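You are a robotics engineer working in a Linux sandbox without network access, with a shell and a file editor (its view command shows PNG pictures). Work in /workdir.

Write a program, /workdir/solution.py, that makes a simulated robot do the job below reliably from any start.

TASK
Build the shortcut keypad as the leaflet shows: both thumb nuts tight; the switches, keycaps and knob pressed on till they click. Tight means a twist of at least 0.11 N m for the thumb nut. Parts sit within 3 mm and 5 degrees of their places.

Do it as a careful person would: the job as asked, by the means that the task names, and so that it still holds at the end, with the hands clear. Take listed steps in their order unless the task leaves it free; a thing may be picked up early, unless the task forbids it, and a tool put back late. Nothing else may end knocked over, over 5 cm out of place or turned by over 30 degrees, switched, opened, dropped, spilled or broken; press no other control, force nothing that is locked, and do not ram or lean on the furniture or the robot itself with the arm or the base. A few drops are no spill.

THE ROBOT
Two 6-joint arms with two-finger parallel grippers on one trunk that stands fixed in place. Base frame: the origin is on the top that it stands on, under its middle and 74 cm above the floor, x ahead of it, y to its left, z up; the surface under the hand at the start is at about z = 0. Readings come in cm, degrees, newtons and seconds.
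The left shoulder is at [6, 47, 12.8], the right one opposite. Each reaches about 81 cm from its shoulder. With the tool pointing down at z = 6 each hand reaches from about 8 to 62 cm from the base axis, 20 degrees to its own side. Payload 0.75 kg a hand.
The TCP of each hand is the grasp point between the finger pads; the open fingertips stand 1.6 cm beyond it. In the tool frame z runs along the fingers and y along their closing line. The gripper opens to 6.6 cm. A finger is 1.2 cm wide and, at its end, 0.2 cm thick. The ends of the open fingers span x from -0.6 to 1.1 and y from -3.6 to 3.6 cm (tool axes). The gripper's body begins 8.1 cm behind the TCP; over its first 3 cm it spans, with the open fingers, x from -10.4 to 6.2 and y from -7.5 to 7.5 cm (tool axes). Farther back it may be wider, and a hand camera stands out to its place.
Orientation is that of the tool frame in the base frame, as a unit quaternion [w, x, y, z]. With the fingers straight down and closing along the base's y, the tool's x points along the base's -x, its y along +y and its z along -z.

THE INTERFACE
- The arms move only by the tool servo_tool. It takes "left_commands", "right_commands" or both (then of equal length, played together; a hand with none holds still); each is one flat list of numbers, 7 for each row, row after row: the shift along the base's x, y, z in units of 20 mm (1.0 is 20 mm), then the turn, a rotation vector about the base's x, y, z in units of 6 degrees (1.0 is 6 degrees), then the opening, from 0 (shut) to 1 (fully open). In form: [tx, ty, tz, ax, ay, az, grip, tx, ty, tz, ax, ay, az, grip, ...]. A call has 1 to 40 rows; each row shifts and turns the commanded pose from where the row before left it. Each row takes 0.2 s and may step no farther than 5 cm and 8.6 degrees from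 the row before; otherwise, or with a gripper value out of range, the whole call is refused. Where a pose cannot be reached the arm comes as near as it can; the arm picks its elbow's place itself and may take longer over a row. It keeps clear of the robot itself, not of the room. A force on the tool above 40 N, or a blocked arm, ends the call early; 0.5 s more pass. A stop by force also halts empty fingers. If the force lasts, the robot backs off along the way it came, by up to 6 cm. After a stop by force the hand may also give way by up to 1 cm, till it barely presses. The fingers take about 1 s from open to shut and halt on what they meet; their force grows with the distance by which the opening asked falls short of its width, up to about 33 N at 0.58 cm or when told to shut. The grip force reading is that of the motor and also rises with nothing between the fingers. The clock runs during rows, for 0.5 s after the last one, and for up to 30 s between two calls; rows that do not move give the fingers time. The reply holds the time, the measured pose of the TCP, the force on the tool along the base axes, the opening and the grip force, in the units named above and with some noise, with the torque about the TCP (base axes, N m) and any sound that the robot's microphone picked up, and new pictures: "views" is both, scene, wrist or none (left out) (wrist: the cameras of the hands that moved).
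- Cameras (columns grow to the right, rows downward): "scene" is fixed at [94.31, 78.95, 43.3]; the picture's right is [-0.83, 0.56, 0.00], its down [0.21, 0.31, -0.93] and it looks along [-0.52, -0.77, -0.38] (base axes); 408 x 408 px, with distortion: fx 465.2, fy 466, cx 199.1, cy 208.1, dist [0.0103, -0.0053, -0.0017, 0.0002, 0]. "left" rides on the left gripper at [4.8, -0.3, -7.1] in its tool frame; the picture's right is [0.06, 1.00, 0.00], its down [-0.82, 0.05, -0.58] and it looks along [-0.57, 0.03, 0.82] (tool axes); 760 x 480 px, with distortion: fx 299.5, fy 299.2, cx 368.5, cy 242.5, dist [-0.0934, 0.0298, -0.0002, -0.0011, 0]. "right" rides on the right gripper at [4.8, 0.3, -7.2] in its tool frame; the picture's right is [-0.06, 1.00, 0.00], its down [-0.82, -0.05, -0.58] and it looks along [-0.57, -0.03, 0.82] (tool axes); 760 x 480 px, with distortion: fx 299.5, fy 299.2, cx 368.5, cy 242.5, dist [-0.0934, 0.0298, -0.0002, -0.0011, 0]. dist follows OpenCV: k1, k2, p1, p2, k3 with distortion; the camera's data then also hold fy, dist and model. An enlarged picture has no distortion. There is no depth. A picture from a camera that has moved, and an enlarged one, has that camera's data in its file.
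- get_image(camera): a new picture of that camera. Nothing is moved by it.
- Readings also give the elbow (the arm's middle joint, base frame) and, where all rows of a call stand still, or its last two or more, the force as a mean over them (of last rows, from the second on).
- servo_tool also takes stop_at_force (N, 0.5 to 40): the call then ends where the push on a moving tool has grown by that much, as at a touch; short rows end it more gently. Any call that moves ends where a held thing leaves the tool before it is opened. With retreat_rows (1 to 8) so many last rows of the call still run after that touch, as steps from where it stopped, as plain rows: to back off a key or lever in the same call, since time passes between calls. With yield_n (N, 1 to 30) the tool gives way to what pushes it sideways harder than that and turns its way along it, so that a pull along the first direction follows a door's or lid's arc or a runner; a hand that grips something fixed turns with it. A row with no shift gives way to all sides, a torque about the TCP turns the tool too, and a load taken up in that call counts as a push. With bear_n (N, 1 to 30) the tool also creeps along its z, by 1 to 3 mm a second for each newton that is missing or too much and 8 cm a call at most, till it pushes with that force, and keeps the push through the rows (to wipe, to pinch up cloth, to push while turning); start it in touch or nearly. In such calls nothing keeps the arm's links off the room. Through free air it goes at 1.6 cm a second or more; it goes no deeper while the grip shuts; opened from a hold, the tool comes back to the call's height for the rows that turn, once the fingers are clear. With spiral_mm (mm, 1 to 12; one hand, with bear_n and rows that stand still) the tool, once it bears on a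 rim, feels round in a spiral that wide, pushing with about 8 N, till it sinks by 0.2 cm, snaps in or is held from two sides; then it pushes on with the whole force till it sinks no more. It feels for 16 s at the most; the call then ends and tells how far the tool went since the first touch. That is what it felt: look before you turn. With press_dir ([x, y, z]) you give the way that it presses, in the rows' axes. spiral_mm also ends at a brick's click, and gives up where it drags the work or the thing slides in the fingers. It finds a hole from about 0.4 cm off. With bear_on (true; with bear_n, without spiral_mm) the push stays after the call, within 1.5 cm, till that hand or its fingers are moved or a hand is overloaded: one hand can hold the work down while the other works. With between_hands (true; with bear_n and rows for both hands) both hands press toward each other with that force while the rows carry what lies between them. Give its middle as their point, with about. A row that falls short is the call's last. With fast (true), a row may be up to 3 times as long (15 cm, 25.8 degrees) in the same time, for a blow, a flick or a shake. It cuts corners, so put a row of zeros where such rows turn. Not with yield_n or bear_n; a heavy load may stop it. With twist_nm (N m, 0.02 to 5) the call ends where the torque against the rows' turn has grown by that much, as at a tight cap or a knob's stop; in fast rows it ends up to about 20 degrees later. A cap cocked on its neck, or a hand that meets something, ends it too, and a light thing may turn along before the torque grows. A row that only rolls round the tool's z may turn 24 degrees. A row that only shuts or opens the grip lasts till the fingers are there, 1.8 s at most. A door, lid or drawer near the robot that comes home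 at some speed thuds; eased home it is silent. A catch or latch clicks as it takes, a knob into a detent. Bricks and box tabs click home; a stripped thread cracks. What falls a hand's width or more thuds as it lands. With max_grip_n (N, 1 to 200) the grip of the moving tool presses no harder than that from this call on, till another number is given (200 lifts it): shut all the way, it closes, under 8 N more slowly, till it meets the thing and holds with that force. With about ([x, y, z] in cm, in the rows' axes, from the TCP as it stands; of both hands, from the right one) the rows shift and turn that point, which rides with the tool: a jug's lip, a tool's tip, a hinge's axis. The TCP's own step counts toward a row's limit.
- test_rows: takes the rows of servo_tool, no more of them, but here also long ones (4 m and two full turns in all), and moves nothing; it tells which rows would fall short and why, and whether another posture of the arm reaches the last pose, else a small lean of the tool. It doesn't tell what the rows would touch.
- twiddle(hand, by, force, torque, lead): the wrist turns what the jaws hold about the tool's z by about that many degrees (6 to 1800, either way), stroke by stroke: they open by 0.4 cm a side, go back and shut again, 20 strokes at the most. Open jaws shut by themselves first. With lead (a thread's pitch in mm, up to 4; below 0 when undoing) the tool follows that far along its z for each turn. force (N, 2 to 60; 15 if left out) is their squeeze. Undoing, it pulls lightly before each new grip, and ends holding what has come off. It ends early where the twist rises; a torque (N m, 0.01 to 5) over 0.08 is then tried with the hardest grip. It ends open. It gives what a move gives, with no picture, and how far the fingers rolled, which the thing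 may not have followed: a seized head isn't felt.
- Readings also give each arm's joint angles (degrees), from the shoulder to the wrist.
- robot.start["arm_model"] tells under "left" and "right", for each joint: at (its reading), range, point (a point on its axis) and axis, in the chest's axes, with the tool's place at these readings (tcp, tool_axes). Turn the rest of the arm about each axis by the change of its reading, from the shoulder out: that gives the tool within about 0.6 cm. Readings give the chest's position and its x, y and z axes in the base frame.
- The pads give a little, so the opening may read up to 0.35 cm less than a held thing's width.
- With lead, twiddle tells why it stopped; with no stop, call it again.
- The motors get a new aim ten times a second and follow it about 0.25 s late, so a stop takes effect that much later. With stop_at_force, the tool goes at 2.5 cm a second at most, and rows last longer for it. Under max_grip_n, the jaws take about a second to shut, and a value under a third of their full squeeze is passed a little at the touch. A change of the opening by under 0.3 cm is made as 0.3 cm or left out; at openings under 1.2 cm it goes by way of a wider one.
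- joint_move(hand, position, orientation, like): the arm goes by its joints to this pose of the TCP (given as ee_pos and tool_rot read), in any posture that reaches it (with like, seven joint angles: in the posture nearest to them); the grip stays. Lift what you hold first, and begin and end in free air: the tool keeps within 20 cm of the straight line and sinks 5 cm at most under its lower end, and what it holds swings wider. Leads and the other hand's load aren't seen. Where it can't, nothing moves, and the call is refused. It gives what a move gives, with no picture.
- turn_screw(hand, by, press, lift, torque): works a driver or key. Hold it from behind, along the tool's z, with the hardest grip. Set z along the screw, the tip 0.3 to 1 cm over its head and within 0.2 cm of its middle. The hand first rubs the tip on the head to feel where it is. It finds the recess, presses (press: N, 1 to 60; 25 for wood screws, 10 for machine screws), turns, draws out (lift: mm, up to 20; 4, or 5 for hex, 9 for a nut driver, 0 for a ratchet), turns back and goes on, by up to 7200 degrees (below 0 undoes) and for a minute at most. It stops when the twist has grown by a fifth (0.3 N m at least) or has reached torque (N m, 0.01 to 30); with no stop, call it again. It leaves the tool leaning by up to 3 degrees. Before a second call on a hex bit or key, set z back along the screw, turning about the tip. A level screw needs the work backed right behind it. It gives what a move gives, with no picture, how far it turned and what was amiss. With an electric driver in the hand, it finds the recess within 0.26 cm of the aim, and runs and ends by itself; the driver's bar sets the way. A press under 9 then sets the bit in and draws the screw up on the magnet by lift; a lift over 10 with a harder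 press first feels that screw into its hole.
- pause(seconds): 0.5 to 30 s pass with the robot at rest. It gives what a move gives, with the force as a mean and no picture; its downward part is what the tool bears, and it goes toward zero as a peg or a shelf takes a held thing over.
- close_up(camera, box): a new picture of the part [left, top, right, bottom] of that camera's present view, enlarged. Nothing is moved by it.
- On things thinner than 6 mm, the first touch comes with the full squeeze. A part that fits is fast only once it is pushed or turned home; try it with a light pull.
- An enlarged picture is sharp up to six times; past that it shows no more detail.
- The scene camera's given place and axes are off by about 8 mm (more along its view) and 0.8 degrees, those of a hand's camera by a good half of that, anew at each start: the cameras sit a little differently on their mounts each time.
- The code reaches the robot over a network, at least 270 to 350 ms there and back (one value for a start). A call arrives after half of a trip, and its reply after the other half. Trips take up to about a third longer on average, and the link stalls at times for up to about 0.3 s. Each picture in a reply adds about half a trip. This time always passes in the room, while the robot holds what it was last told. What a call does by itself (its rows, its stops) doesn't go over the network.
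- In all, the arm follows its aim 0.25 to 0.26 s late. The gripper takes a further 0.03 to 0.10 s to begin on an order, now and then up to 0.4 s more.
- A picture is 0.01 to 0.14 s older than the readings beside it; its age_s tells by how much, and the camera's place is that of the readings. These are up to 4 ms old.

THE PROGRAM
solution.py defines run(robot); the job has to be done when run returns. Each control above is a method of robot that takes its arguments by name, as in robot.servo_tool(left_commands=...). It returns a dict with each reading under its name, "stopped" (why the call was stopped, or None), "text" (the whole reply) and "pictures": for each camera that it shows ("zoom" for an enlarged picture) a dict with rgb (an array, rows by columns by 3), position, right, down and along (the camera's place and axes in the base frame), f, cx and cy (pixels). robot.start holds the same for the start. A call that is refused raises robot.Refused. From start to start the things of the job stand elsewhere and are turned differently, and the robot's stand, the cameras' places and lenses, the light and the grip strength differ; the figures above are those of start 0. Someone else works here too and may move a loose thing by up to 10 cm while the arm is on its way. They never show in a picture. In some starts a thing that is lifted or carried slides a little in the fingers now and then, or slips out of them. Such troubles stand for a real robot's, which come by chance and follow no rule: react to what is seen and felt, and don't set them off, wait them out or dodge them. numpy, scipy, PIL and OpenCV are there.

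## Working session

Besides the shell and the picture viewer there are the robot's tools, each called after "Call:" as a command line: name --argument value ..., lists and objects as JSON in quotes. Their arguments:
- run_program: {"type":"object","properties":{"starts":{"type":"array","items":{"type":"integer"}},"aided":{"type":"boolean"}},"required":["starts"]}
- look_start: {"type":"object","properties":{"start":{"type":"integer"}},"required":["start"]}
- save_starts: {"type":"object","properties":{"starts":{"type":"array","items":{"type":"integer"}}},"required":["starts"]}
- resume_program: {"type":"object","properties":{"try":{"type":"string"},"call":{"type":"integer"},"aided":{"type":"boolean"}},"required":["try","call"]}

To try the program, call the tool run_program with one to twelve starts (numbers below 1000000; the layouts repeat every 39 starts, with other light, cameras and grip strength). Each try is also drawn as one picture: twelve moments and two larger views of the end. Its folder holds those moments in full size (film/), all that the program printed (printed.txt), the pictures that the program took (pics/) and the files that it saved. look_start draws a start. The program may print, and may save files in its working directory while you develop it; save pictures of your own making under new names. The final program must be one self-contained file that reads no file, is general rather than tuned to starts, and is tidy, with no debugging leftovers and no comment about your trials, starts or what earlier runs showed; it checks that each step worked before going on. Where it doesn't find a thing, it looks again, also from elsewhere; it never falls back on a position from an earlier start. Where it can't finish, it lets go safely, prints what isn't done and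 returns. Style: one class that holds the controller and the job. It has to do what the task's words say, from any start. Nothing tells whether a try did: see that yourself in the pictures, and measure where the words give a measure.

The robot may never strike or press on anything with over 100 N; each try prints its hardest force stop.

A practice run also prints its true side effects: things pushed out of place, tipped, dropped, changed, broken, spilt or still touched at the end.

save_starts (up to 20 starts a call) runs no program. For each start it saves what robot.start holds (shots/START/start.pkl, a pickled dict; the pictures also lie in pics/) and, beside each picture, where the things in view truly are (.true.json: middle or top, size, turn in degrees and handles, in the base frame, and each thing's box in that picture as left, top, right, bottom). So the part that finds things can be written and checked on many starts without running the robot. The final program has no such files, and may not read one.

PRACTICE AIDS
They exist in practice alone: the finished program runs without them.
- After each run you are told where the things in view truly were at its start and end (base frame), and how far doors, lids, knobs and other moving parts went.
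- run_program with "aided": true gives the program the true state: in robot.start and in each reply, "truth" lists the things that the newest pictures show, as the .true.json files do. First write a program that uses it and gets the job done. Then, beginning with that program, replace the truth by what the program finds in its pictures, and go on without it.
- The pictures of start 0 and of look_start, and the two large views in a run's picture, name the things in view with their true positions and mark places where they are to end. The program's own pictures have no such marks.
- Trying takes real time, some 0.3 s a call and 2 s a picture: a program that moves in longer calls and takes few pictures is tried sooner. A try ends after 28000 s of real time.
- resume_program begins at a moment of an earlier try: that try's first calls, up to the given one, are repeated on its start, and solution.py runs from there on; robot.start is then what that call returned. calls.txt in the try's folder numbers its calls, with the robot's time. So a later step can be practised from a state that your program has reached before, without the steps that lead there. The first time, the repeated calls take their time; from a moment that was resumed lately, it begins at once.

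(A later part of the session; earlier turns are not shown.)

Call:
run_program --starts '[0,16,4,13,2,35]' --aided true

```text
start 0: the program ran to its end; ended at 1834 s after 920 calls; force stops 0; side effects: none; picture: runs/030_start0/film.png
truly, at the start (base frame, cm): keypad case middle [48.9, 7.2, 1.6], turned 65.0 degrees; brass weight middle [56.2, -17.9, 0.9], turned 103.0 degrees; keypad board middle [50.3, -19.2, 2.0], turned 103.0 degrees; switch plate middle [43.3, -20.8, 1.5], turned 103.0 degrees; thumb nut middle [60.2, 27.7, 1.1], turned 100.0 degrees; thumb nut middle [59.0, 34.1, 1.1], turned 100.0 degrees; key switch middle [54.4, 26.1, 1.2], turned 100.0 degrees; key switch middle [53.4, 31.0, 1.2], turned 100.0 degrees; key switch middle [52.5, 35.9, 1.2], turned 100.0 degrees; key switch middle [51.6, 40.9, 1.2], turned 100.0 degrees; red keycap middle [46.8, 34.9, 1.0], turned 100.0 degrees; yellow keycap middle [48.7, 25.0, 1.0], turned 100.0 degrees; green keycap middle [45.9, 39.8, 1.0], turned 100.0 degrees; blue keycap middle [47.7, 30.0, 1.0], turned 100.0 degrees; volume knob middle [57.7, 41.0, 1.3], turned 100.0 degrees; leaflet middle [22.0, 9.6, 13.3], turned 92.0 degrees
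truly, at the end (base frame, cm): keypad case middle [37.7, 18.7, 1.6], turned 99.0 degrees; switch plate middle [37.7, 18.6, 2.0], turned 99.0 degrees; thumb nut middle [38.6, 10.1, 3.0], turned 84.0 degrees; thumb nut middle [35.8, 27.1, 3.0], turned 85.0 degrees; key switch middle [37.4, 20.4, 2.5], turned 99.0 degrees; key switch middle [37.8, 18.0, 2.5], turned 99.0 degrees; key switch middle [38.2, 15.6, 2.5], turned 99.0 degrees; key switch middle [38.6, 13.3, 2.5], turned 99.0 degrees; red keycap middle [38.6, 13.3, 3.5], turned 99.0 degrees; yellow keycap middle [38.2, 15.6, 3.5], turned 99.0 degrees; green keycap middle [37.8, 18.0, 3.5], turned 99.0 degrees; blue keycap middle [37.4, 20.4, 3.5], turned 99.0 degrees; volume knob middle [36.9, 23.7, 3.3], turned 101.0 degrees; keypad switch tray middle [53.8, 33.6, 0.6], turned 100.0 degrees; keypad board tray middle [50.1, -21.3, 0.7], turned 99.0 degrees; yellow t-shirt middle [32.9, 55.2, 3.1], its own corners (two of the hem, then the upper outer ends) [[29.5, 58.0, 0.2], [35.3, 56.9, 0.1], [41.5, 58.4, 0.1], [28.1, 51.5, 0.1]], the middle of its top edge [38.5, 53.6, 2.2], 20% lying open
Setback with the thumb nut: the case is not where it was expected.
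Setback with the thumb nut: the case is not where it was expected.
Setback with the thumb nut: the case is not where it was expected.
The keypad is built.
mounted 14 cpu 107

start 16: the program ran to its end; ended at 1064 s after 459 calls; force stops 0; side effects: none; picture: runs/030_start16/film.png
truly, at the start (base frame, cm): keypad case middle [49.5, -8.0, 1.6], turned 102.0 degrees; brass weight middle [58.7, -34.7, 0.9], turned 100.0 degrees; keypad board middle [52.7, -35.7, 2.0], turned 100.0 degrees; switch plate middle [45.7, -36.9, 1.5], turned 100.0 degrees; thumb nut middle [56.7, 12.0, 1.1], turned 90.0 degrees; thumb nut middle [56.7, 18.5, 1.1], turned 90.0 degrees; key switch middle [50.7, 11.5, 1.2], turned 90.0 degrees; key switch middle [50.7, 16.5, 1.2], turned 90.0 degrees; key switch middle [50.7, 21.5, 1.2], turned 90.0 degrees; key switch middle [50.7, 26.5, 1.2], turned 90.0 degrees; red keycap middle [44.9, 21.5, 1.0], turned 90.0 degrees; yellow keycap middle [44.9, 11.5, 1.0], turned 90.0 degrees; green keycap middle [44.9, 26.5, 1.0], turned 90.0 degrees; blue keycap middle [44.9, 16.5, 1.0], turned 90.0 degrees; volume knob middle [56.7, 25.5, 1.3], turned 90.0 degrees; leaflet middle [23.5, -9.7, 13.3], turned 77.0 degrees
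truly, at the end (base frame, cm): keypad case middle [42.9, -9.3, 1.6], turned 109.0 degrees; keypad board middle [42.9, -9.3, 2.3], turned 109.0 degrees; switch plate middle [42.9, -9.2, 2.0], turned 109.0 degrees; thumb nut middle [43.5, -11.2, 3.0], turned 110.0 degrees; thumb nut middle [39.5, -1.3, 3.0], turned 111.0 degrees; key switch middle [50.7, 11.4, 1.2], turned 90.0 degrees; key switch middle [50.7, 16.4, 1.2], turned 90.0 degrees; key switch middle [50.7, 21.4, 1.2], turned 90.0 degrees; key switch middle [50.7, 26.4, 1.2], turned 90.0 degrees; red keycap middle [44.9, 21.4, 1.0], turned 90.0 degrees; yellow keycap middle [44.9, 11.4, 1.0], turned 90.0 degrees; green keycap middle [44.9, 26.4, 1.0], turned 90.0 degrees; blue keycap middle [44.9, 16.4, 1.0], turned 90.0 degrees; volume knob middle [56.7, 25.4, 1.3], turned 90.0 degrees; yellow t-shirt middle [32.9, 40.2, 3.1], its own corners (two of the hem, then the upper outer ends) [[29.5, 43.0, 0.2], [35.3, 41.9, 0.1], [41.5, 43.4, 0.1], [28.1, 36.5, 0.1]], the middle of its top edge [38.5, 38.6, 2.2], 20% lying open; keypad board tray middle [52.0, -35.9, 0.7], turned 100.0 degrees
Setback with the thumb nut: the case is not where it was expected.
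Setback with the thumb nut: the case is not where it was expected.
Setback with the thumb nut: the case is not where it was expected.
Setback with the thumb nut: the thumb nut is not where it was expected.
Setback with the thumb nut: the case is not where it was expected.
Setback with the thumb nut: the case is not where it was expected.
Setback with the thumb nut: the case is not where it was expected.
Setback with the thumb nut: the case is not where it was expected.
Setback with the thumb nut: the case is not where it was expected.
Stopped, as the thumb nut could not be mounted. Not mounted: thumb nut, key switch, key switch, key switch, key switch, red keycap, yellow keycap, green keycap, blue keycap, knob.
mounted 4 cpu 103

start 4: the program ran to its end; ended at 849 s after 401 calls; force stops 0; side effects: none; picture: runs/030_start4/film.png
truly, at the start (base frame, cm): keypad case middle [48.7, -5.9, 1.6], turned 76.0 degrees; brass weight middle [58.6, -33.0, 0.9], turned 107.0 degrees; keypad board middle [52.8, -34.7, 2.0], turned 107.0 degrees; switch plate middle [46.0, -36.8, 1.5], turned 107.0 degrees; thumb nut middle [56.7, 12.0, 1.1], turned 92.0 degrees; thumb nut middle [56.5, 18.5, 1.1], turned 92.0 degrees; key switch middle [50.7, 11.3, 1.2], turned 92.0 degrees; key switch middle [50.6, 16.3, 1.2], turned 92.0 degrees; key switch middle [50.4, 21.3, 1.2], turned 92.0 degrees; key switch middle [50.3, 26.3, 1.2], turned 92.0 degrees; red keycap middle [44.6, 21.1, 1.0], turned 92.0 degrees; yellow keycap middle [44.9, 11.1, 1.0], turned 92.0 degrees; green keycap middle [44.5, 26.1, 1.0], turned 92.0 degrees; blue keycap middle [44.8, 16.1, 1.0], turned 92.0 degrees; volume knob middle [56.3, 25.5, 1.3], turned 92.0 degrees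; leaflet middle [22.0, -5.5, 13.3], turned 82.0 degrees
truly, at the end (base frame, cm): keypad case middle [39.4, -1.8, 1.6], turned 97.0 degrees; keypad board middle [39.3, -1.8, 2.3], turned 97.0 degrees; switch plate middle [39.4, -1.9, 2.0], turned 97.0 degrees; thumb nut middle [40.0, -10.4, 3.4], turned -97.0 degrees; thumb nut middle [37.8, 6.7, 3.0], turned 83.0 degrees; key switch middle [50.6, 12.7, 1.2], turned 88.0 degrees; key switch middle [50.8, 17.7, 1.2], turned 88.0 degrees; key switch middle [51.0, 22.7, 1.2], turned 88.0 degrees; key switch middle [51.2, 27.7, 1.2], turned 88.0 degrees; red keycap middle [45.2, 22.9, 1.0], turned 88.0 degrees; yellow keycap middle [44.8, 12.9, 1.0], turned 88.0 degrees; green keycap middle [45.4, 27.9, 1.0], turned 88.0 degrees; blue keycap middle [45.0, 17.9, 1.0], turned 88.0 degrees; volume knob middle [57.1, 26.4, 1.3], turned 88.0 degrees; yellow t-shirt middle [32.9, 40.2, 3.1], its own corners (two of the hem, then the upper outer ends) [[29.5, 43.0, 0.2], [35.3, 41.9, 0.1], [41.5, 43.4, 0.1], [28.1, 36.5, 0.1]], the middle of its top edge [38.5, 38.6, 2.2], 20% lying open; keypad board tray middle [52.1, -35.0, 0.7], turned 107.0 degrees
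Setback with the thumb nut: the fingers missed the thumb nut.
Setback with the thumb nut: the fingers missed the thumb nut.
Setback with the thumb nut: the fingers missed the thumb nut.
Setback with the thumb nut: the fingers missed the thumb nut.
Setback with the thumb nut: the fingers missed the thumb nut.
Setback with the thumb nut: the fingers missed the thumb nut.
Stopped, as the thumb nut could not be mounted. Not mounted: thumb nut, key switch, key switch, key switch, key switch, red keycap, yellow keycap, green keycap, blue keycap, knob.
mounted 4 cpu 63

start 13: the program ran to its end; ended at 993 s after 451 calls; force stops 0; side effects: none; picture: runs/030_start13/film.png
truly, at the start (base frame, cm): keypad case middle [50.0, -7.3, 1.6], turned 68.0 degrees; brass weight middle [60.1, -37.2, 0.9], turned 74.0 degrees; keypad board middle [54.3, -35.5, 2.0], turned 74.0 degrees; switch plate middle [47.4, -33.5, 1.5], turned 74.0 degrees; thumb nut middle [56.5, 11.1, 1.1], turned 86.0 degrees; thumb nut middle [57.0, 17.6, 1.1], turned 86.0 degrees; key switch middle [50.5, 11.0, 1.2], turned 86.0 degrees; key switch middle [50.9, 16.0, 1.2], turned 86.0 degrees; key switch middle [51.3, 21.0, 1.2], turned 86.0 degrees; key switch middle [51.6, 26.0, 1.2], turned 86.0 degrees; red keycap middle [45.5, 21.4, 1.0], turned 86.0 degrees; yellow keycap middle [44.7, 11.4, 1.0], turned 86.0 degrees; green keycap middle [45.8, 26.4, 1.0], turned 86.0 degrees; blue keycap middle [45.1, 16.4, 1.0], turned 86.0 degrees; volume knob middle [57.5, 24.5, 1.3], turned 86.0 degrees; leaflet middle [21.4, -5.1, 13.3], turned 75.0 degrees
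truly, at the end (base frame, cm): keypad case middle [38.4, -3.1, 1.6], turned 70.0 degrees; keypad board middle [38.4, -3.1, 2.3], turned 70.0 degrees; switch plate middle [38.5, -3.1, 2.0], turned 70.0 degrees; thumb nut middle [37.9, -5.1, 3.0], turned 70.0 degrees; thumb nut middle [40.8, 5.1, 3.0], turned 64.0 degrees; key switch middle [50.5, 11.2, 1.2], turned 86.0 degrees; key switch middle [50.9, 16.1, 1.2], turned 86.0 degrees; key switch middle [51.3, 21.1, 1.2], turned 86.0 degrees; key switch middle [51.7, 26.1, 1.2], turned 86.0 degrees; red keycap middle [45.5, 21.6, 1.0], turned 86.0 degrees; yellow keycap middle [44.7, 11.6, 1.0], turned 86.0 degrees; green keycap middle [45.9, 26.6, 1.0], turned 86.0 degrees; blue keycap middle [45.1, 16.6, 1.0], turned 86.0 degrees; volume knob middle [57.6, 24.6, 1.3], turned 86.0 degrees; keypad board tray middle [53.5, -35.3, 0.7], turned 74.0 degrees; keypad switch tray middle [51.9, 18.6, 0.6], turned 86.0 degrees
Setback with the thumb nut: the fingers missed the thumb nut.
Setback with the thumb nut: the case is not where it was expected.
Setback with the thumb nut: the thumb nut is not where it was expected.
Setback with the thumb nut: the case is not where it was expected.
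Setback with the thumb nut: the case is not where it was expected.
Setback with the thumb nut: the case is not where it was expected.
Setback with the thumb nut: the case is not where it was expected.
Setback with the thumb nut: the case is not where it was expected.
Stopped, as the thumb nut could not be mounted. Not mounted: thumb nut, key switch, key switch, key switch, key switch, red keycap, yellow keycap, green keycap, blue keycap, knob.
mounted 4 cpu 79

start 2: the program ran to its end; ended at 261 s after 110 calls; force stops 0; side effects: none; picture: runs/030_start2/film.png
truly, at the start (base frame, cm): keypad case middle [49.1, -4.9, 1.6], turned 91.0 degrees; brass weight middle [57.1, -38.8, 0.9], turned 60.0 degrees; keypad board middle [51.9, -35.7, 2.0], turned 60.0 degrees; switch plate middle [45.7, -32.1, 1.5], turned 60.0 degrees; thumb nut middle [54.4, 12.0, 1.1], turned 88.0 degrees; thumb nut middle [54.6, 18.5, 1.1], turned 88.0 degrees; key switch middle [48.4, 11.6, 1.2], turned 88.0 degrees; key switch middle [48.5, 16.6, 1.2], turned 88.0 degrees; key switch middle [48.7, 21.6, 1.2], turned 88.0 degrees; key switch middle [48.8, 26.6, 1.2], turned 88.0 degrees; red keycap middle [42.9, 21.8, 1.0], turned 88.0 degrees; yellow keycap middle [42.6, 11.8, 1.0], turned 88.0 degrees; green keycap middle [43.0, 26.8, 1.0], turned 88.0 degrees; blue keycap middle [42.7, 16.8, 1.0], turned 88.0 degrees; volume knob middle [54.8, 25.5, 1.3], turned 88.0 degrees; leaflet middle [20.2, -9.6, 13.3], turned 95.0 degrees
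truly, at the end (base frame, cm): keypad case middle [37.2, -4.8, 1.6], turned 96.0 degrees; brass weight middle [56.8, -38.6, 0.9], turned 57.0 degrees; keypad board middle [51.9, -35.7, 2.0], turned 60.0 degrees; switch plate middle [45.7, -32.1, 1.5], turned 60.0 degrees; thumb nut middle [54.4, 12.0, 1.1], turned 88.0 degrees; thumb nut middle [54.6, 18.5, 1.1], turned 88.0 degrees; key switch middle [48.4, 11.6, 1.2], turned 88.0 degrees; key switch middle [48.5, 16.6, 1.2], turned 88.0 degrees; key switch middle [48.7, 21.6, 1.2], turned 88.0 degrees; key switch middle [48.8, 26.6, 1.2], turned 88.0 degrees; red keycap middle [42.9, 21.8, 1.0], turned 88.0 degrees; yellow keycap middle [42.6, 11.8, 1.0], turned 88.0 degrees; green keycap middle [43.0, 26.8, 1.0], turned 88.0 degrees; blue keycap middle [42.7, 16.8, 1.0], turned 88.0 degrees; volume knob middle [54.8, 25.5, 1.3], turned 88.0 degrees; yellow t-shirt middle [32.9, 40.2, 3.1], its own corners (two of the hem, then the upper outer ends) [[29.5, 43.0, 0.2], [35.3, 41.9, 0.1], [41.5, 43.4, 0.1], [28.1, 36.5, 0.1]], the middle of its top edge [38.5, 38.6, 2.2], 20% lying open
Setback with the brass weight: the fingers missed the brass weight.
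Setback with the brass weight: the fingers missed the brass weight.
Setback with the brass weight: the fingers missed the brass weight.
Setback with the brass weight: the fingers missed the brass weight.
Setback with the brass weight: the fingers missed the brass weight.
Setback with the brass weight: the fingers missed the brass weight.
Stopped, as the brass weight could not be mounted. Not mounted: brass weight, board, switch plate, thumb nut, thumb nut, key switch, key switch, key switch, key switch, red keycap, yellow keycap, green keycap, blue keycap, knob.
mounted 0 cpu 24

start 35: the program ran to its end; ended at 1547 s after 796 calls; force stops 0; side effects: none; picture: runs/030_start35/film.png
truly, at the start (base frame, cm): keypad case middle [50.5, -7.9, 1.6], turned 62.0 degrees; brass weight middle [59.0, -33.1, 0.9], turned 85.0 degrees; keypad board middle [53.0, -32.7, 2.0], turned 85.0 degrees; switch plate middle [45.9, -32.1, 1.5], turned 85.0 degrees; thumb nut middle [56.2, 12.1, 1.1], turned 94.0 degrees; thumb nut middle [55.8, 18.6, 1.1], turned 94.0 degrees; key switch middle [50.2, 11.2, 1.2], turned 94.0 degrees; key switch middle [49.9, 16.2, 1.2], turned 94.0 degrees; key switch middle [49.6, 21.2, 1.2], turned 94.0 degrees; key switch middle [49.2, 26.2, 1.2], turned 94.0 degrees; red keycap middle [43.8, 20.8, 1.0], turned 94.0 degrees; yellow keycap middle [44.5, 10.8, 1.0], turned 94.0 degrees; green keycap middle [43.4, 25.8, 1.0], turned 94.0 degrees; blue keycap middle [44.1, 15.8, 1.0], turned 94.0 degrees; volume knob middle [55.3, 25.6, 1.3], turned 94.0 degrees; leaflet middle [22.1, -5.7, 13.3], turned 106.0 degrees
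truly, at the end (base frame, cm): keypad case middle [31.4, 16.4, 1.6], turned 103.0 degrees; switch plate middle [31.4, 16.5, 2.0], turned 103.0 degrees; thumb nut middle [32.9, 7.9, 3.0], turned 94.0 degrees; thumb nut middle [29.0, 24.7, 3.0], turned 94.0 degrees; red keycap middle [32.7, 11.2, 3.5], turned 103.0 degrees; yellow keycap middle [32.1, 13.5, 3.5], turned 103.0 degrees; green keycap middle [31.6, 15.9, 3.5], turned 103.0 degrees; blue keycap middle [31.0, 18.2, 3.5], turned 103.0 degrees; volume knob middle [30.3, 21.4, 3.3], turned 104.0 degrees; yellow t-shirt middle [32.9, 40.2, 3.0], its own corners (two of the hem, then the upper outer ends) [[29.5, 43.0, 0.2], [35.3, 41.9, 0.1], [41.5, 43.4, 0.1], [28.1, 36.5, 0.1]], the middle of its top edge [38.9, 38.4, 1.7], 20% lying open; keypad board tray middle [52.3, -32.6, 0.7], turned 85.0 degrees; keypad switch tray middle [50.5, 18.7, 0.6], turned 94.0 degrees; folded yellow t-shirt middle [49.2, 64.7, 3.5], turned 91.0 degrees; folded yellow t-shirt middle [48.2, 64.3, 1.4], turned 89.0 degrees; shirt tray middle [49.5, 64.2, 0.6], turned 90.0 degrees; leaflet middle [21.8, -6.0, 13.3], turned 107.0 degrees
Setback with the brass weight: the right hand was stopped (stopped in row 8 (right hand): the held thing left the tool; the commanded pose is now the measured one).
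Setback with the brass weight: the right hand was stopped (stopped in row 6 (right hand): the held thing left the tool; the commanded pose is now the measured one).
Setback with the thumb nut: the case is not where it was expected.
The keypad is built.
mounted 14 cpu 91
```

```bash
cd /workdir; ls; ls runs | tail -20; wc -l src/*
```

```text
__pycache__
dev
pics
runs
shots
solution.py
src
start0
025_start12
025_start16
025_start35
025_start4
026_start0
026_start1
026_start12
026_start4
027_start1
028_start1
029_start0
029_start1
029_start12
029_start16
030_start0
030_start13
030_start16
030_start2
030_start35
030_start4
    128 src/a_geometry.py
    103 src/b_shapes.py
    224 src/c_vision.py
     67 src/d_layout.py
     59 src/dev_hooks.py
    300 src/e_control.py
    634 src/f_job.py
      0 src/old
     99 src/x_log.py
   1614 total
```

```bash
cd /workdir; cat src/e_control.py
```

```text
# ---------------------------------------------------------------- the controller and the job

PLAY = np.radians([0.17, 0.95, 0.35, 0.17, 0.2, 0.17])
SCATTER = np.r_[[0.04] * 3, np.radians([0.2] * 3)]
SETBACKS = (LookupError, RuntimeError)
LAYING, KEYING = 0, 3  # stages of the work; the two between them are the nuts
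LONG_TILTS, SMALL_TILTS = (15, 25), (0, 12, 25)
CARRY_HEIGHT, LOOKOUT_HEIGHT = 6.0, 15.0
THREAD_START, NUT_PITCH, FREE_RUN = 2.93, 0.1, 1850
SEAT_TWIST, SNUG_TWIST = 0.13, 0.23  # N m as read, with the wrist's own friction
PROBES = [(0, 0), (0, 0), *circle(0.26, 0, sides=6)[[0, 3, 1, 4, 2, 5], :2], *circle(0.5, 0, sides=8)[:, :2]]
NUDGES = np.random.default_rng(0).normal(size=(24, 6)) * (0.5, 0.3, 0.5, 0.03, 0.04, 0.02)


def part_spec(title, width, pinch, seat, hover, probe=None, blocked=None, top=None, rest=TRAY_FLOOR, period=90):
    """How a part is handled.

    The fingers close on width, with their tips at pinch over its underside. Its underside waits at hover over the
    bench, is lowered to probe, stays above blocked if it has missed, and ends at seat. A part that clicks is
    pressed at top. It lies at rest on its tray, and looks the same again when turned by period (0 if round).
    """
    return Record(**locals())


PARTS = dict(
    case=part_spec('case', 5.38, 0.7, 0, 0, rest=0, period=360),
    weight=part_spec('brass weight', 1.6, 0.45, 0.42, 1.3, period=180),
    board=part_spec('board', 4.26, -0.5, 1.6, 3.6, 2.55, 2.88, rest=1.32, period=360),
    plate=part_spec('switch plate', 5.39, -0.4, 1.8, 3.6, 2.55, 2.88, rest=1.2, period=360),
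    nut=part_spec('thumb nut', 2.44, 0.3, PLATE_TOP, 3.6, 2.6, 3.08, period=0),
    switch=part_spec('key switch', 1.56, 0.55, 1.82, 2.65, 1.8, 2.16, top=1.5),
    knob=part_spec('knob', 2.38, 0.35, 2.6, 3.8, 3.0, 3.28, top=1.7, period=0),
    **{colour: part_spec(f'{colour} keycap', 1.77, 0.25, 2.98, 3.7, 2.85, 3.23, top=1.17) for colour in KEYS})
STEPS = [('weight', 0, 0), ('board', 0, 0), ('plate', 0, 0), *(('nut', x, y) for x, y in STUDS),
         *(('switch', x, 0) for x in KEYS.values()), *((colour, x, 0) for colour, x in KEYS.items()), ('knob', DIAL, 0)]


def alone(name):
    return [(SHAPES[name], np.eye(4))]


def is_part(view, name, found):
    """Whether a fit shows this part. A switch and a nut are both dark, but only the switch has a red middle."""
    if found.share < 0.6 or found.count < (45 if PARTS[name].period > 90 else 10):
        return False
    if name in ('switch', 'nut'):
        middle = project(view, carry(found.pose, oblong(0.4, 0.4, 1.3)))
        return (lookup(paint_map(view, 'red'), middle[None]).mean() > 0.3) == (name == 'switch')
    return name == 'plate' or painted(view, found.samples, (found.samples.at - 3 * found.samples.normal)[:, None]).mean() > 0.55


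class KeypadBuilder:
    def __init__(self, robot):
        self.robot, self.reply = robot, robot.start
        self.arms = {name: self.new_arm(name) for name in ('left', 'right')}
        self.left, self.right = self.arms.values()
        self.leaflet = flat(34, 21, 0, 90)  # a cautious stand-in till the leaflet has been seen
        self.case, self.case_lost, self.stage = None, False, None
        self.stray, self.stray_seen, self.clicked = None, False, False
        self.mounted, self.started = [], {}

    # ------------------------------------------------------------ readings

    def new_arm(self, name):
        shoulder = np.add(self.reply['chest position'], self.reply['arm_model'][name]['point'][1])
        arm = Record(name=name, shoulder=shoulder, side=np.sign(shoulder[1]), grip=1.0, twist=np.zeros(3), lift=0.0,
                     seen_from=None, load=None, tray=None, parked=False,
                     play=np.r_[PLAY, np.zeros(6)], doubt=np.diag(np.r_[PLAY / 3, np.radians([0.1] * 6), [0] * 6] ** 2))
        self.forget_aim(arm, 0.2)
        view = view_of(self.reply['pictures'][name])
        arm.camera = Record(lens=view.lens, dist=view.dist, size=view.size)
        arm.eye = self.find_fingers(view, inv(view.pose) @ self.read(arm), self.opening(arm))
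        return arm

    def call(self, control, **arguments):
        reply = getattr(self.robot, control)(**arguments)
        self.clicked |= any(sound in str(reply.get('heard')) for sound in ('snap', 'click'))
        self.reply = {**self.reply, **reply}
        return self.reply

    def read(self, arm):
        w, x, y, z = self.reply[arm.name + '_tool_rot']
        return pose(self.reply[arm.name + '_ee_pos'], Rotation.from_quat([x, y, z, w]).as_matrix())

    def opening(self, arm):
        return self.reply[arm.name + '_opening']

    @staticmethod
    def heading(arm, frame):
        x, y, _ = frame[:3, 3] - arm.shoulder
        return np.degrees(np.arctan2(y, x))

    def corrected(self, arm, frame, sense=1):
        """Where the tool truly is at a reading (or, with sense -1, what is read at a true pose)."""
        twist = flat(yaw=self.heading(arm, frame))[:3, :3] @ arm.twist
        return pose(frame[:3, 3] + sense * arm.lift * UP, turn(sense * twist) @ frame[:3, :3])

    def tool(self, arm):
        return self.corrected(arm, self.read(arm))

    # ------------------------------------------------------------ moving

    def forget_aim(self, arm, shift=0.6):
        """The commanded pose is only known to lie near the reading; the next moves tell where."""
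        arm.aim = self.read(arm)
        arm.doubt[12:], arm.doubt[:, 12:] = 0, 0
        arm.doubt[12:, 12:] = np.diag(np.r_[[shift] * 3, np.radians([1.0] * 3)] ** 2)

    def waypoints(self, arm, start, goal, pace):
        """Poses along the straight line, easing in and out, rolling the way that the wrist allows."""
        ends = []
        for frame in (start, goal):
            tilt = righting(-frame[:3, 2])
            heading = self.heading(arm, frame)
            ends.append(np.r_[frame[:3, 3], tilt, heading + wrap(yaw_of(turn(tilt) @ frame[:3, :3] @ DOWN) - heading)])
        change = ends[1] - ends[0]
        angle = np.hypot(np.degrees(norm(change[3:6])), change[6])
        count = int(max(norm(change[:3]) / pace, angle / 7, 2 * norm(change[:3]) ** 0.5 - 1.5)) + 1
        speed = np.minimum(np.minimum(np.arange(1, count + 3), np.arange(count + 2, 0, -1)) ** 1.5, 4)
        states = ends[0] + (np.cumsum(speed) / speed.sum())[:, None] * change
        return [pose(state[:3], turn(-state[3:6]) @ facing(state[6])) for state in states]

    def send(self, arm, aims):
        """Plays a list of commanded poses, splitting steps that are too long."""
        rows = []
        for aim in aims:
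            shift, twist = aim[:3, 3] - arm.aim[:3, 3], np.degrees(turn_of(aim[:3, :3] @ arm.aim[:3, :3].T))
            count = int(max(norm(shift) / 4.9, norm(twist) / 8.5)) + 1
            rows += [[*(shift / 2 / count), *(twist / 6 / count), arm.grip]] * count
            arm.aim = aim
        for first in range(0, len(rows), 40):
            if self.play_rows(arm, rows[first:first + 40]):
                self.forget_aim(arm)
                raise RuntimeError(f"the {arm.name} hand was stopped ({self.reply['stopped']})")
            if arm.load and not self.is_holding(arm):
                self.forget_aim(arm)
                raise RuntimeError(f'the {PARTS[arm.load.name].title} slipped out of the fingers')

    def play_rows(self, arm, rows, **options):
        arm.parked = False
        return self.call('servo_tool', **{arm.name + '_commands': np.ravel(rows).tolist()}, **options)['stopped']

    def is_holding(self, arm):
        return abs(self.opening(arm) - PARTS[arm.load.name].width + 0.1) < 0.42

    def move(self, arm, *goals, pace=2.5, touching=False):
        """Moves the tool through these true poses, leading each joint by the play that its friction causes."""
        start = self.read(arm)
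        first = joints = joints_for(arm.shoulder, start)
        sense, aims = np.zeros(6), []
        for goal in goals:
            goal = self.corrected(arm, goal, -1)
            for waypoint in self.waypoints(arm, start, goal, pace):
                wanted = joints_for(arm.shoulder, waypoint)
                sense = np.where(np.abs(wanted - joints) > 2e-5, np.sign(wanted - joints), sense)
                joints = wanted
                aims.append(chain(arm.shoulder, joints + sense * arm.play[:6] - arm.play[6:])[0])
            start = goal
        eased = aims[-1] if touching else chain(arm.shoulder, joints - arm.play[6:])[0]
        self.send(arm, aims + aims[-1:] * 2 + [eased])
        miss = between(start, self.read(arm))
        if norm(miss[:3]) > 3 or norm(miss[3:]) > 0.12:
            self.forget_aim(arm)
        elif not touching:
            self.learn_play(arm, first, sense, aims[-1])

    def travel(self, arm, goal, height):
        """Moves to a pose, crossing with the fingertips at least so high."""
        start = self.tool(arm)
        ends = [raised(frame, max(height - carry(frame, UP * FINGERTIP)[2], 0)) for frame in (start, goal)]
        if norm((goal - start)[:2, 3]) < 1 and norm(between(start, goal)[3:]) < 0.1:
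            ends = []
        self.move(arm, *(frame for frame, end in zip(ends, (start, goal)) if frame[2, 3] > end[2, 3] + 0.3), goal)

    def roll(self, arm, angle, step, lead=0.0, **options):
        """Turns the tool about its own axis, clockwise from above, sinking by lead for each turn. Gives the angle made."""
        count, axis, wrist = int(np.ceil(abs(angle) / step)), arm.aim[:3, 2], arm.name + '_joint angles'
        before = self.reply[wrist][-1]
        row = [*(axis * lead * angle / 720 / count), *(axis * angle / 6 / count), arm.grip]
        stopped = self.play_rows(arm, [row] * count, **options)
        made = arm.side * (before - self.reply[wrist][-1])
        arm.aim = arm.aim @ flat(0, 0, lead * angle / 360, angle)
        if stopped:
            self.forget_aim(arm, 0.3)
        return made

    def learn_play(self, arm, before, sense, aim):
        """A Kalman filter on each joint's play and droop, and on the error of the commanded pose as reckoned."""
        tool = self.read(arm)
        joints = joints_for(arm.shoulder, tool)
        travel = np.degrees(norm((joints - before)[1:5]))
        drift = np.radians([0.003, 0.015, 0.008, 0.003, 0.003, 0.003, 0.008, 0.025, 0.02, 0.02, 0.02, 0.015])
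        arm.doubt[:12, :12] += np.diag(drift ** 2) * (1 + travel)
        per_pose = inv(chain(arm.shoulder, joints)[1])
        moved = (sense != 0) & ((np.abs(joints - before) > np.radians(0.08)) | (PLAY < np.radians(0.25)))
        slopes = np.c_[-np.diag(sense), np.eye(6), per_pose[:, :3], per_pose[:, 3:] @ tool[:3, :3]][moved]
        surprise = (joints - joints_for(arm.shoulder, aim))[moved] - slopes[:, :12] @ arm.play
        noise = (per_pose * SCATTER ** 2 @ per_pose.T + np.eye(6) * np.radians(0.07) ** 2)[np.ix_(moved, moved)]
        gain = arm.doubt @ slopes.T @ inv(slopes @ arm.doubt @ slopes.T + noise)
        change = gain @ surprise
        arm.doubt -= gain @ slopes @ arm.doubt
        arm.play += change[:12]
        arm.play[:6] = np.clip(arm.play[:6], PLAY / 3, PLAY * 2)
        arm.aim = pose(arm.aim[:3, 3] + change[12:15], arm.aim[:3, :3] @ turn(change[15:]))

    def settle(self, arm, goal, tolerance=0.1, tries=6, span=1.0, height=0.15):
        """Moves till the readings put the tool, and what reaches span from it, at the goal.

        The arm scatters by about half a millimetre, so a fine tolerance is met by trying again, ever more leniently.
        """
        for attempt in range(tries + 1):
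            tool = self.tool(arm)
            miss = goal[:3, :3].T @ (carry(tool, UP * FINGERTIP) - carry(goal, UP * FINGERTIP))
            twist = turn_of(tool[:3, :3] @ goal[:3, :3].T)
            shift = goal[:3, :3] @ miss
            worst = max(np.hypot(norm(shift[:2]), 1.5 * span * twist[2]) / tolerance, abs(shift[2]) / height, norm(twist) / 0.02)
            if worst < 1 + (attempt / tries) ** 2:
                return True
            if attempt < tries:
                kept = twist * (1, 1, 0) * min(1, 0.007 / (norm(twist[:2]) + 1e-9)) * (norm(shift) < 1.5)
                self.move(arm, pose(goal[:3, 3], turn(kept) @ goal[:3, :3]), pace=1.5)
        return False

    def set_opening(self, arm, width):
        arm.grip = float(np.clip(width / FULL_OPENING, 0, 1))
        self.send(arm, [arm.aim] * 2)

    def park(self, arm):
        if not arm.parked:
            self.travel(arm, pinching((42, 36 * arm.side, LOOKOUT_HEIGHT), 0), LOOKOUT_HEIGHT - 2)
            arm.parked = True

    def make_way_for(self, arm):
        self.park(self.left if arm is self.right else self.right)

    def spare(self, arm, tools):
        return leeway(arm.shoulder, self.leaflet, tools)

    # ------------------------------------------------------------ seeing

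    @staticmethod
    def find_fingers(view, guess, opening):
        """The tool's pose in its camera's frame, from the fingers' outlines."""
        spread = np.array([0.5, 0.5, 0.7, 0.4, 0.4, 0.4])
        rough = fit(view, jaws(np.eye(4), opening), guess, spread, search=36, reaches=(16, 12, 8, 5))
        return fit(view, jaws(np.eye(4), opening), rough.pose, spread, reaches=(5, 3, 2), prior=guess).pose

    def look(self, arm, around=None, width=None):
        """A picture from a hand's camera, enlarged to a field so many cm wide around a point if one is given."""
        if around is None:
            view = view_of(self.robot.get_image(camera=arm.name)['pictures'][arm.name])
        else:
            whole, size = arm.camera, arm.camera.size
            point = carry(arm.eye @ inv(self.tool(arm)), [around])
            half = size / 2 * np.clip(width * whole.lens[0, 0] / point[0, 2] / size[0], 0.2, 0.9)
            middle = np.clip(project(whole, point)[0], half, size - half)
            box = [int(value) for value in (*(middle - half), *(middle + half))]
            view = view_of(self.robot.close_up(camera=arm.name, box=box)['pictures']['zoom'])
        view.arm, view.reading = arm, self.read(arm)
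        view.blockers = jaws(arm.eye, self.opening(arm))
        view.pose = self.corrected(arm, view.reading) @ inv(arm.eye)
        return view

    def level(self, view, group, guess, slack=1.0, others=()):
        """Fits a large thing that lies flat, and corrects the hand's tilt and height by it."""
        arm = view.arm
        doubt = 3.0
        if arm.seen_from is not None:
            change = between(arm.seen_from, view.reading)
            tilted = np.degrees(norm(arm.seen_from[:3, 2] - view.reading[:3, 2]))
            doubt = min(doubt, 0.3 + 0.03 * norm(change[:3]) + 0.05 * tilted + 0.3 * abs(change[5]))
        found = self.locate(view, group, guess, np.array([slack, slack, 0.25 * doubt, doubt, doubt, 4 * slack]), others, 24)
        found.levelled = found.share > 0.55 and found.count > 40
        if found.levelled:
            tool = self.corrected(arm, view.reading)
            twist = turn(righting(found.place[:3, 2])) @ tool[:3, :3] @ view.reading[:3, :3].T
            arm.twist = flat(yaw=-self.heading(arm, tool))[:3, :3] @ turn_of(twist)
            arm.lift += guess[2, 3] - (self.corrected(arm, view.reading) @ inv(arm.eye) @ found.pose)[2, 3]
            arm.seen_from = view.reading
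            view.pose = self.corrected(arm, view.reading) @ inv(arm.eye)
            found.place = view.pose @ found.pose
        return found

    @staticmethod
    def locate(view, group, guess, spread, others=(), restarts=0):
        """Fits a group near its guessed place in the room, starting anew nearby while much of it is unconfirmed."""
        to_camera = inv(view.pose)
        start = to_camera @ guess
        search = np.clip(2 * max(spread[:3]) * view.lens[0, 0] / norm(start[:3, 3]), 6, 120)
        reaches = [reach for reach in (30, 20, 12, 8) if reach < 0.7 * search] + [5, 3, 2.5, 2]
        others = view.blockers + [(shape, to_camera @ place) for shape, place in others]
        found = fit(view, group, start, np.array(spread), others, search, reaches)
        for nudge in NUDGES[:restarts]:
            if 0.3 < found.share < 0.92:
                wider = np.maximum(spread, (1, 1, 0.5, 2, 2, 4))
                other = fit(view, group, stepped(found.pose, nudge), wider, others, 0, (8, 5, 3, 2.5, 2), start)
                found = other if other.count > 1.04 * found.count and other.share > found.share else found
        found.place = view.pose @ found.pose
        return found
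```

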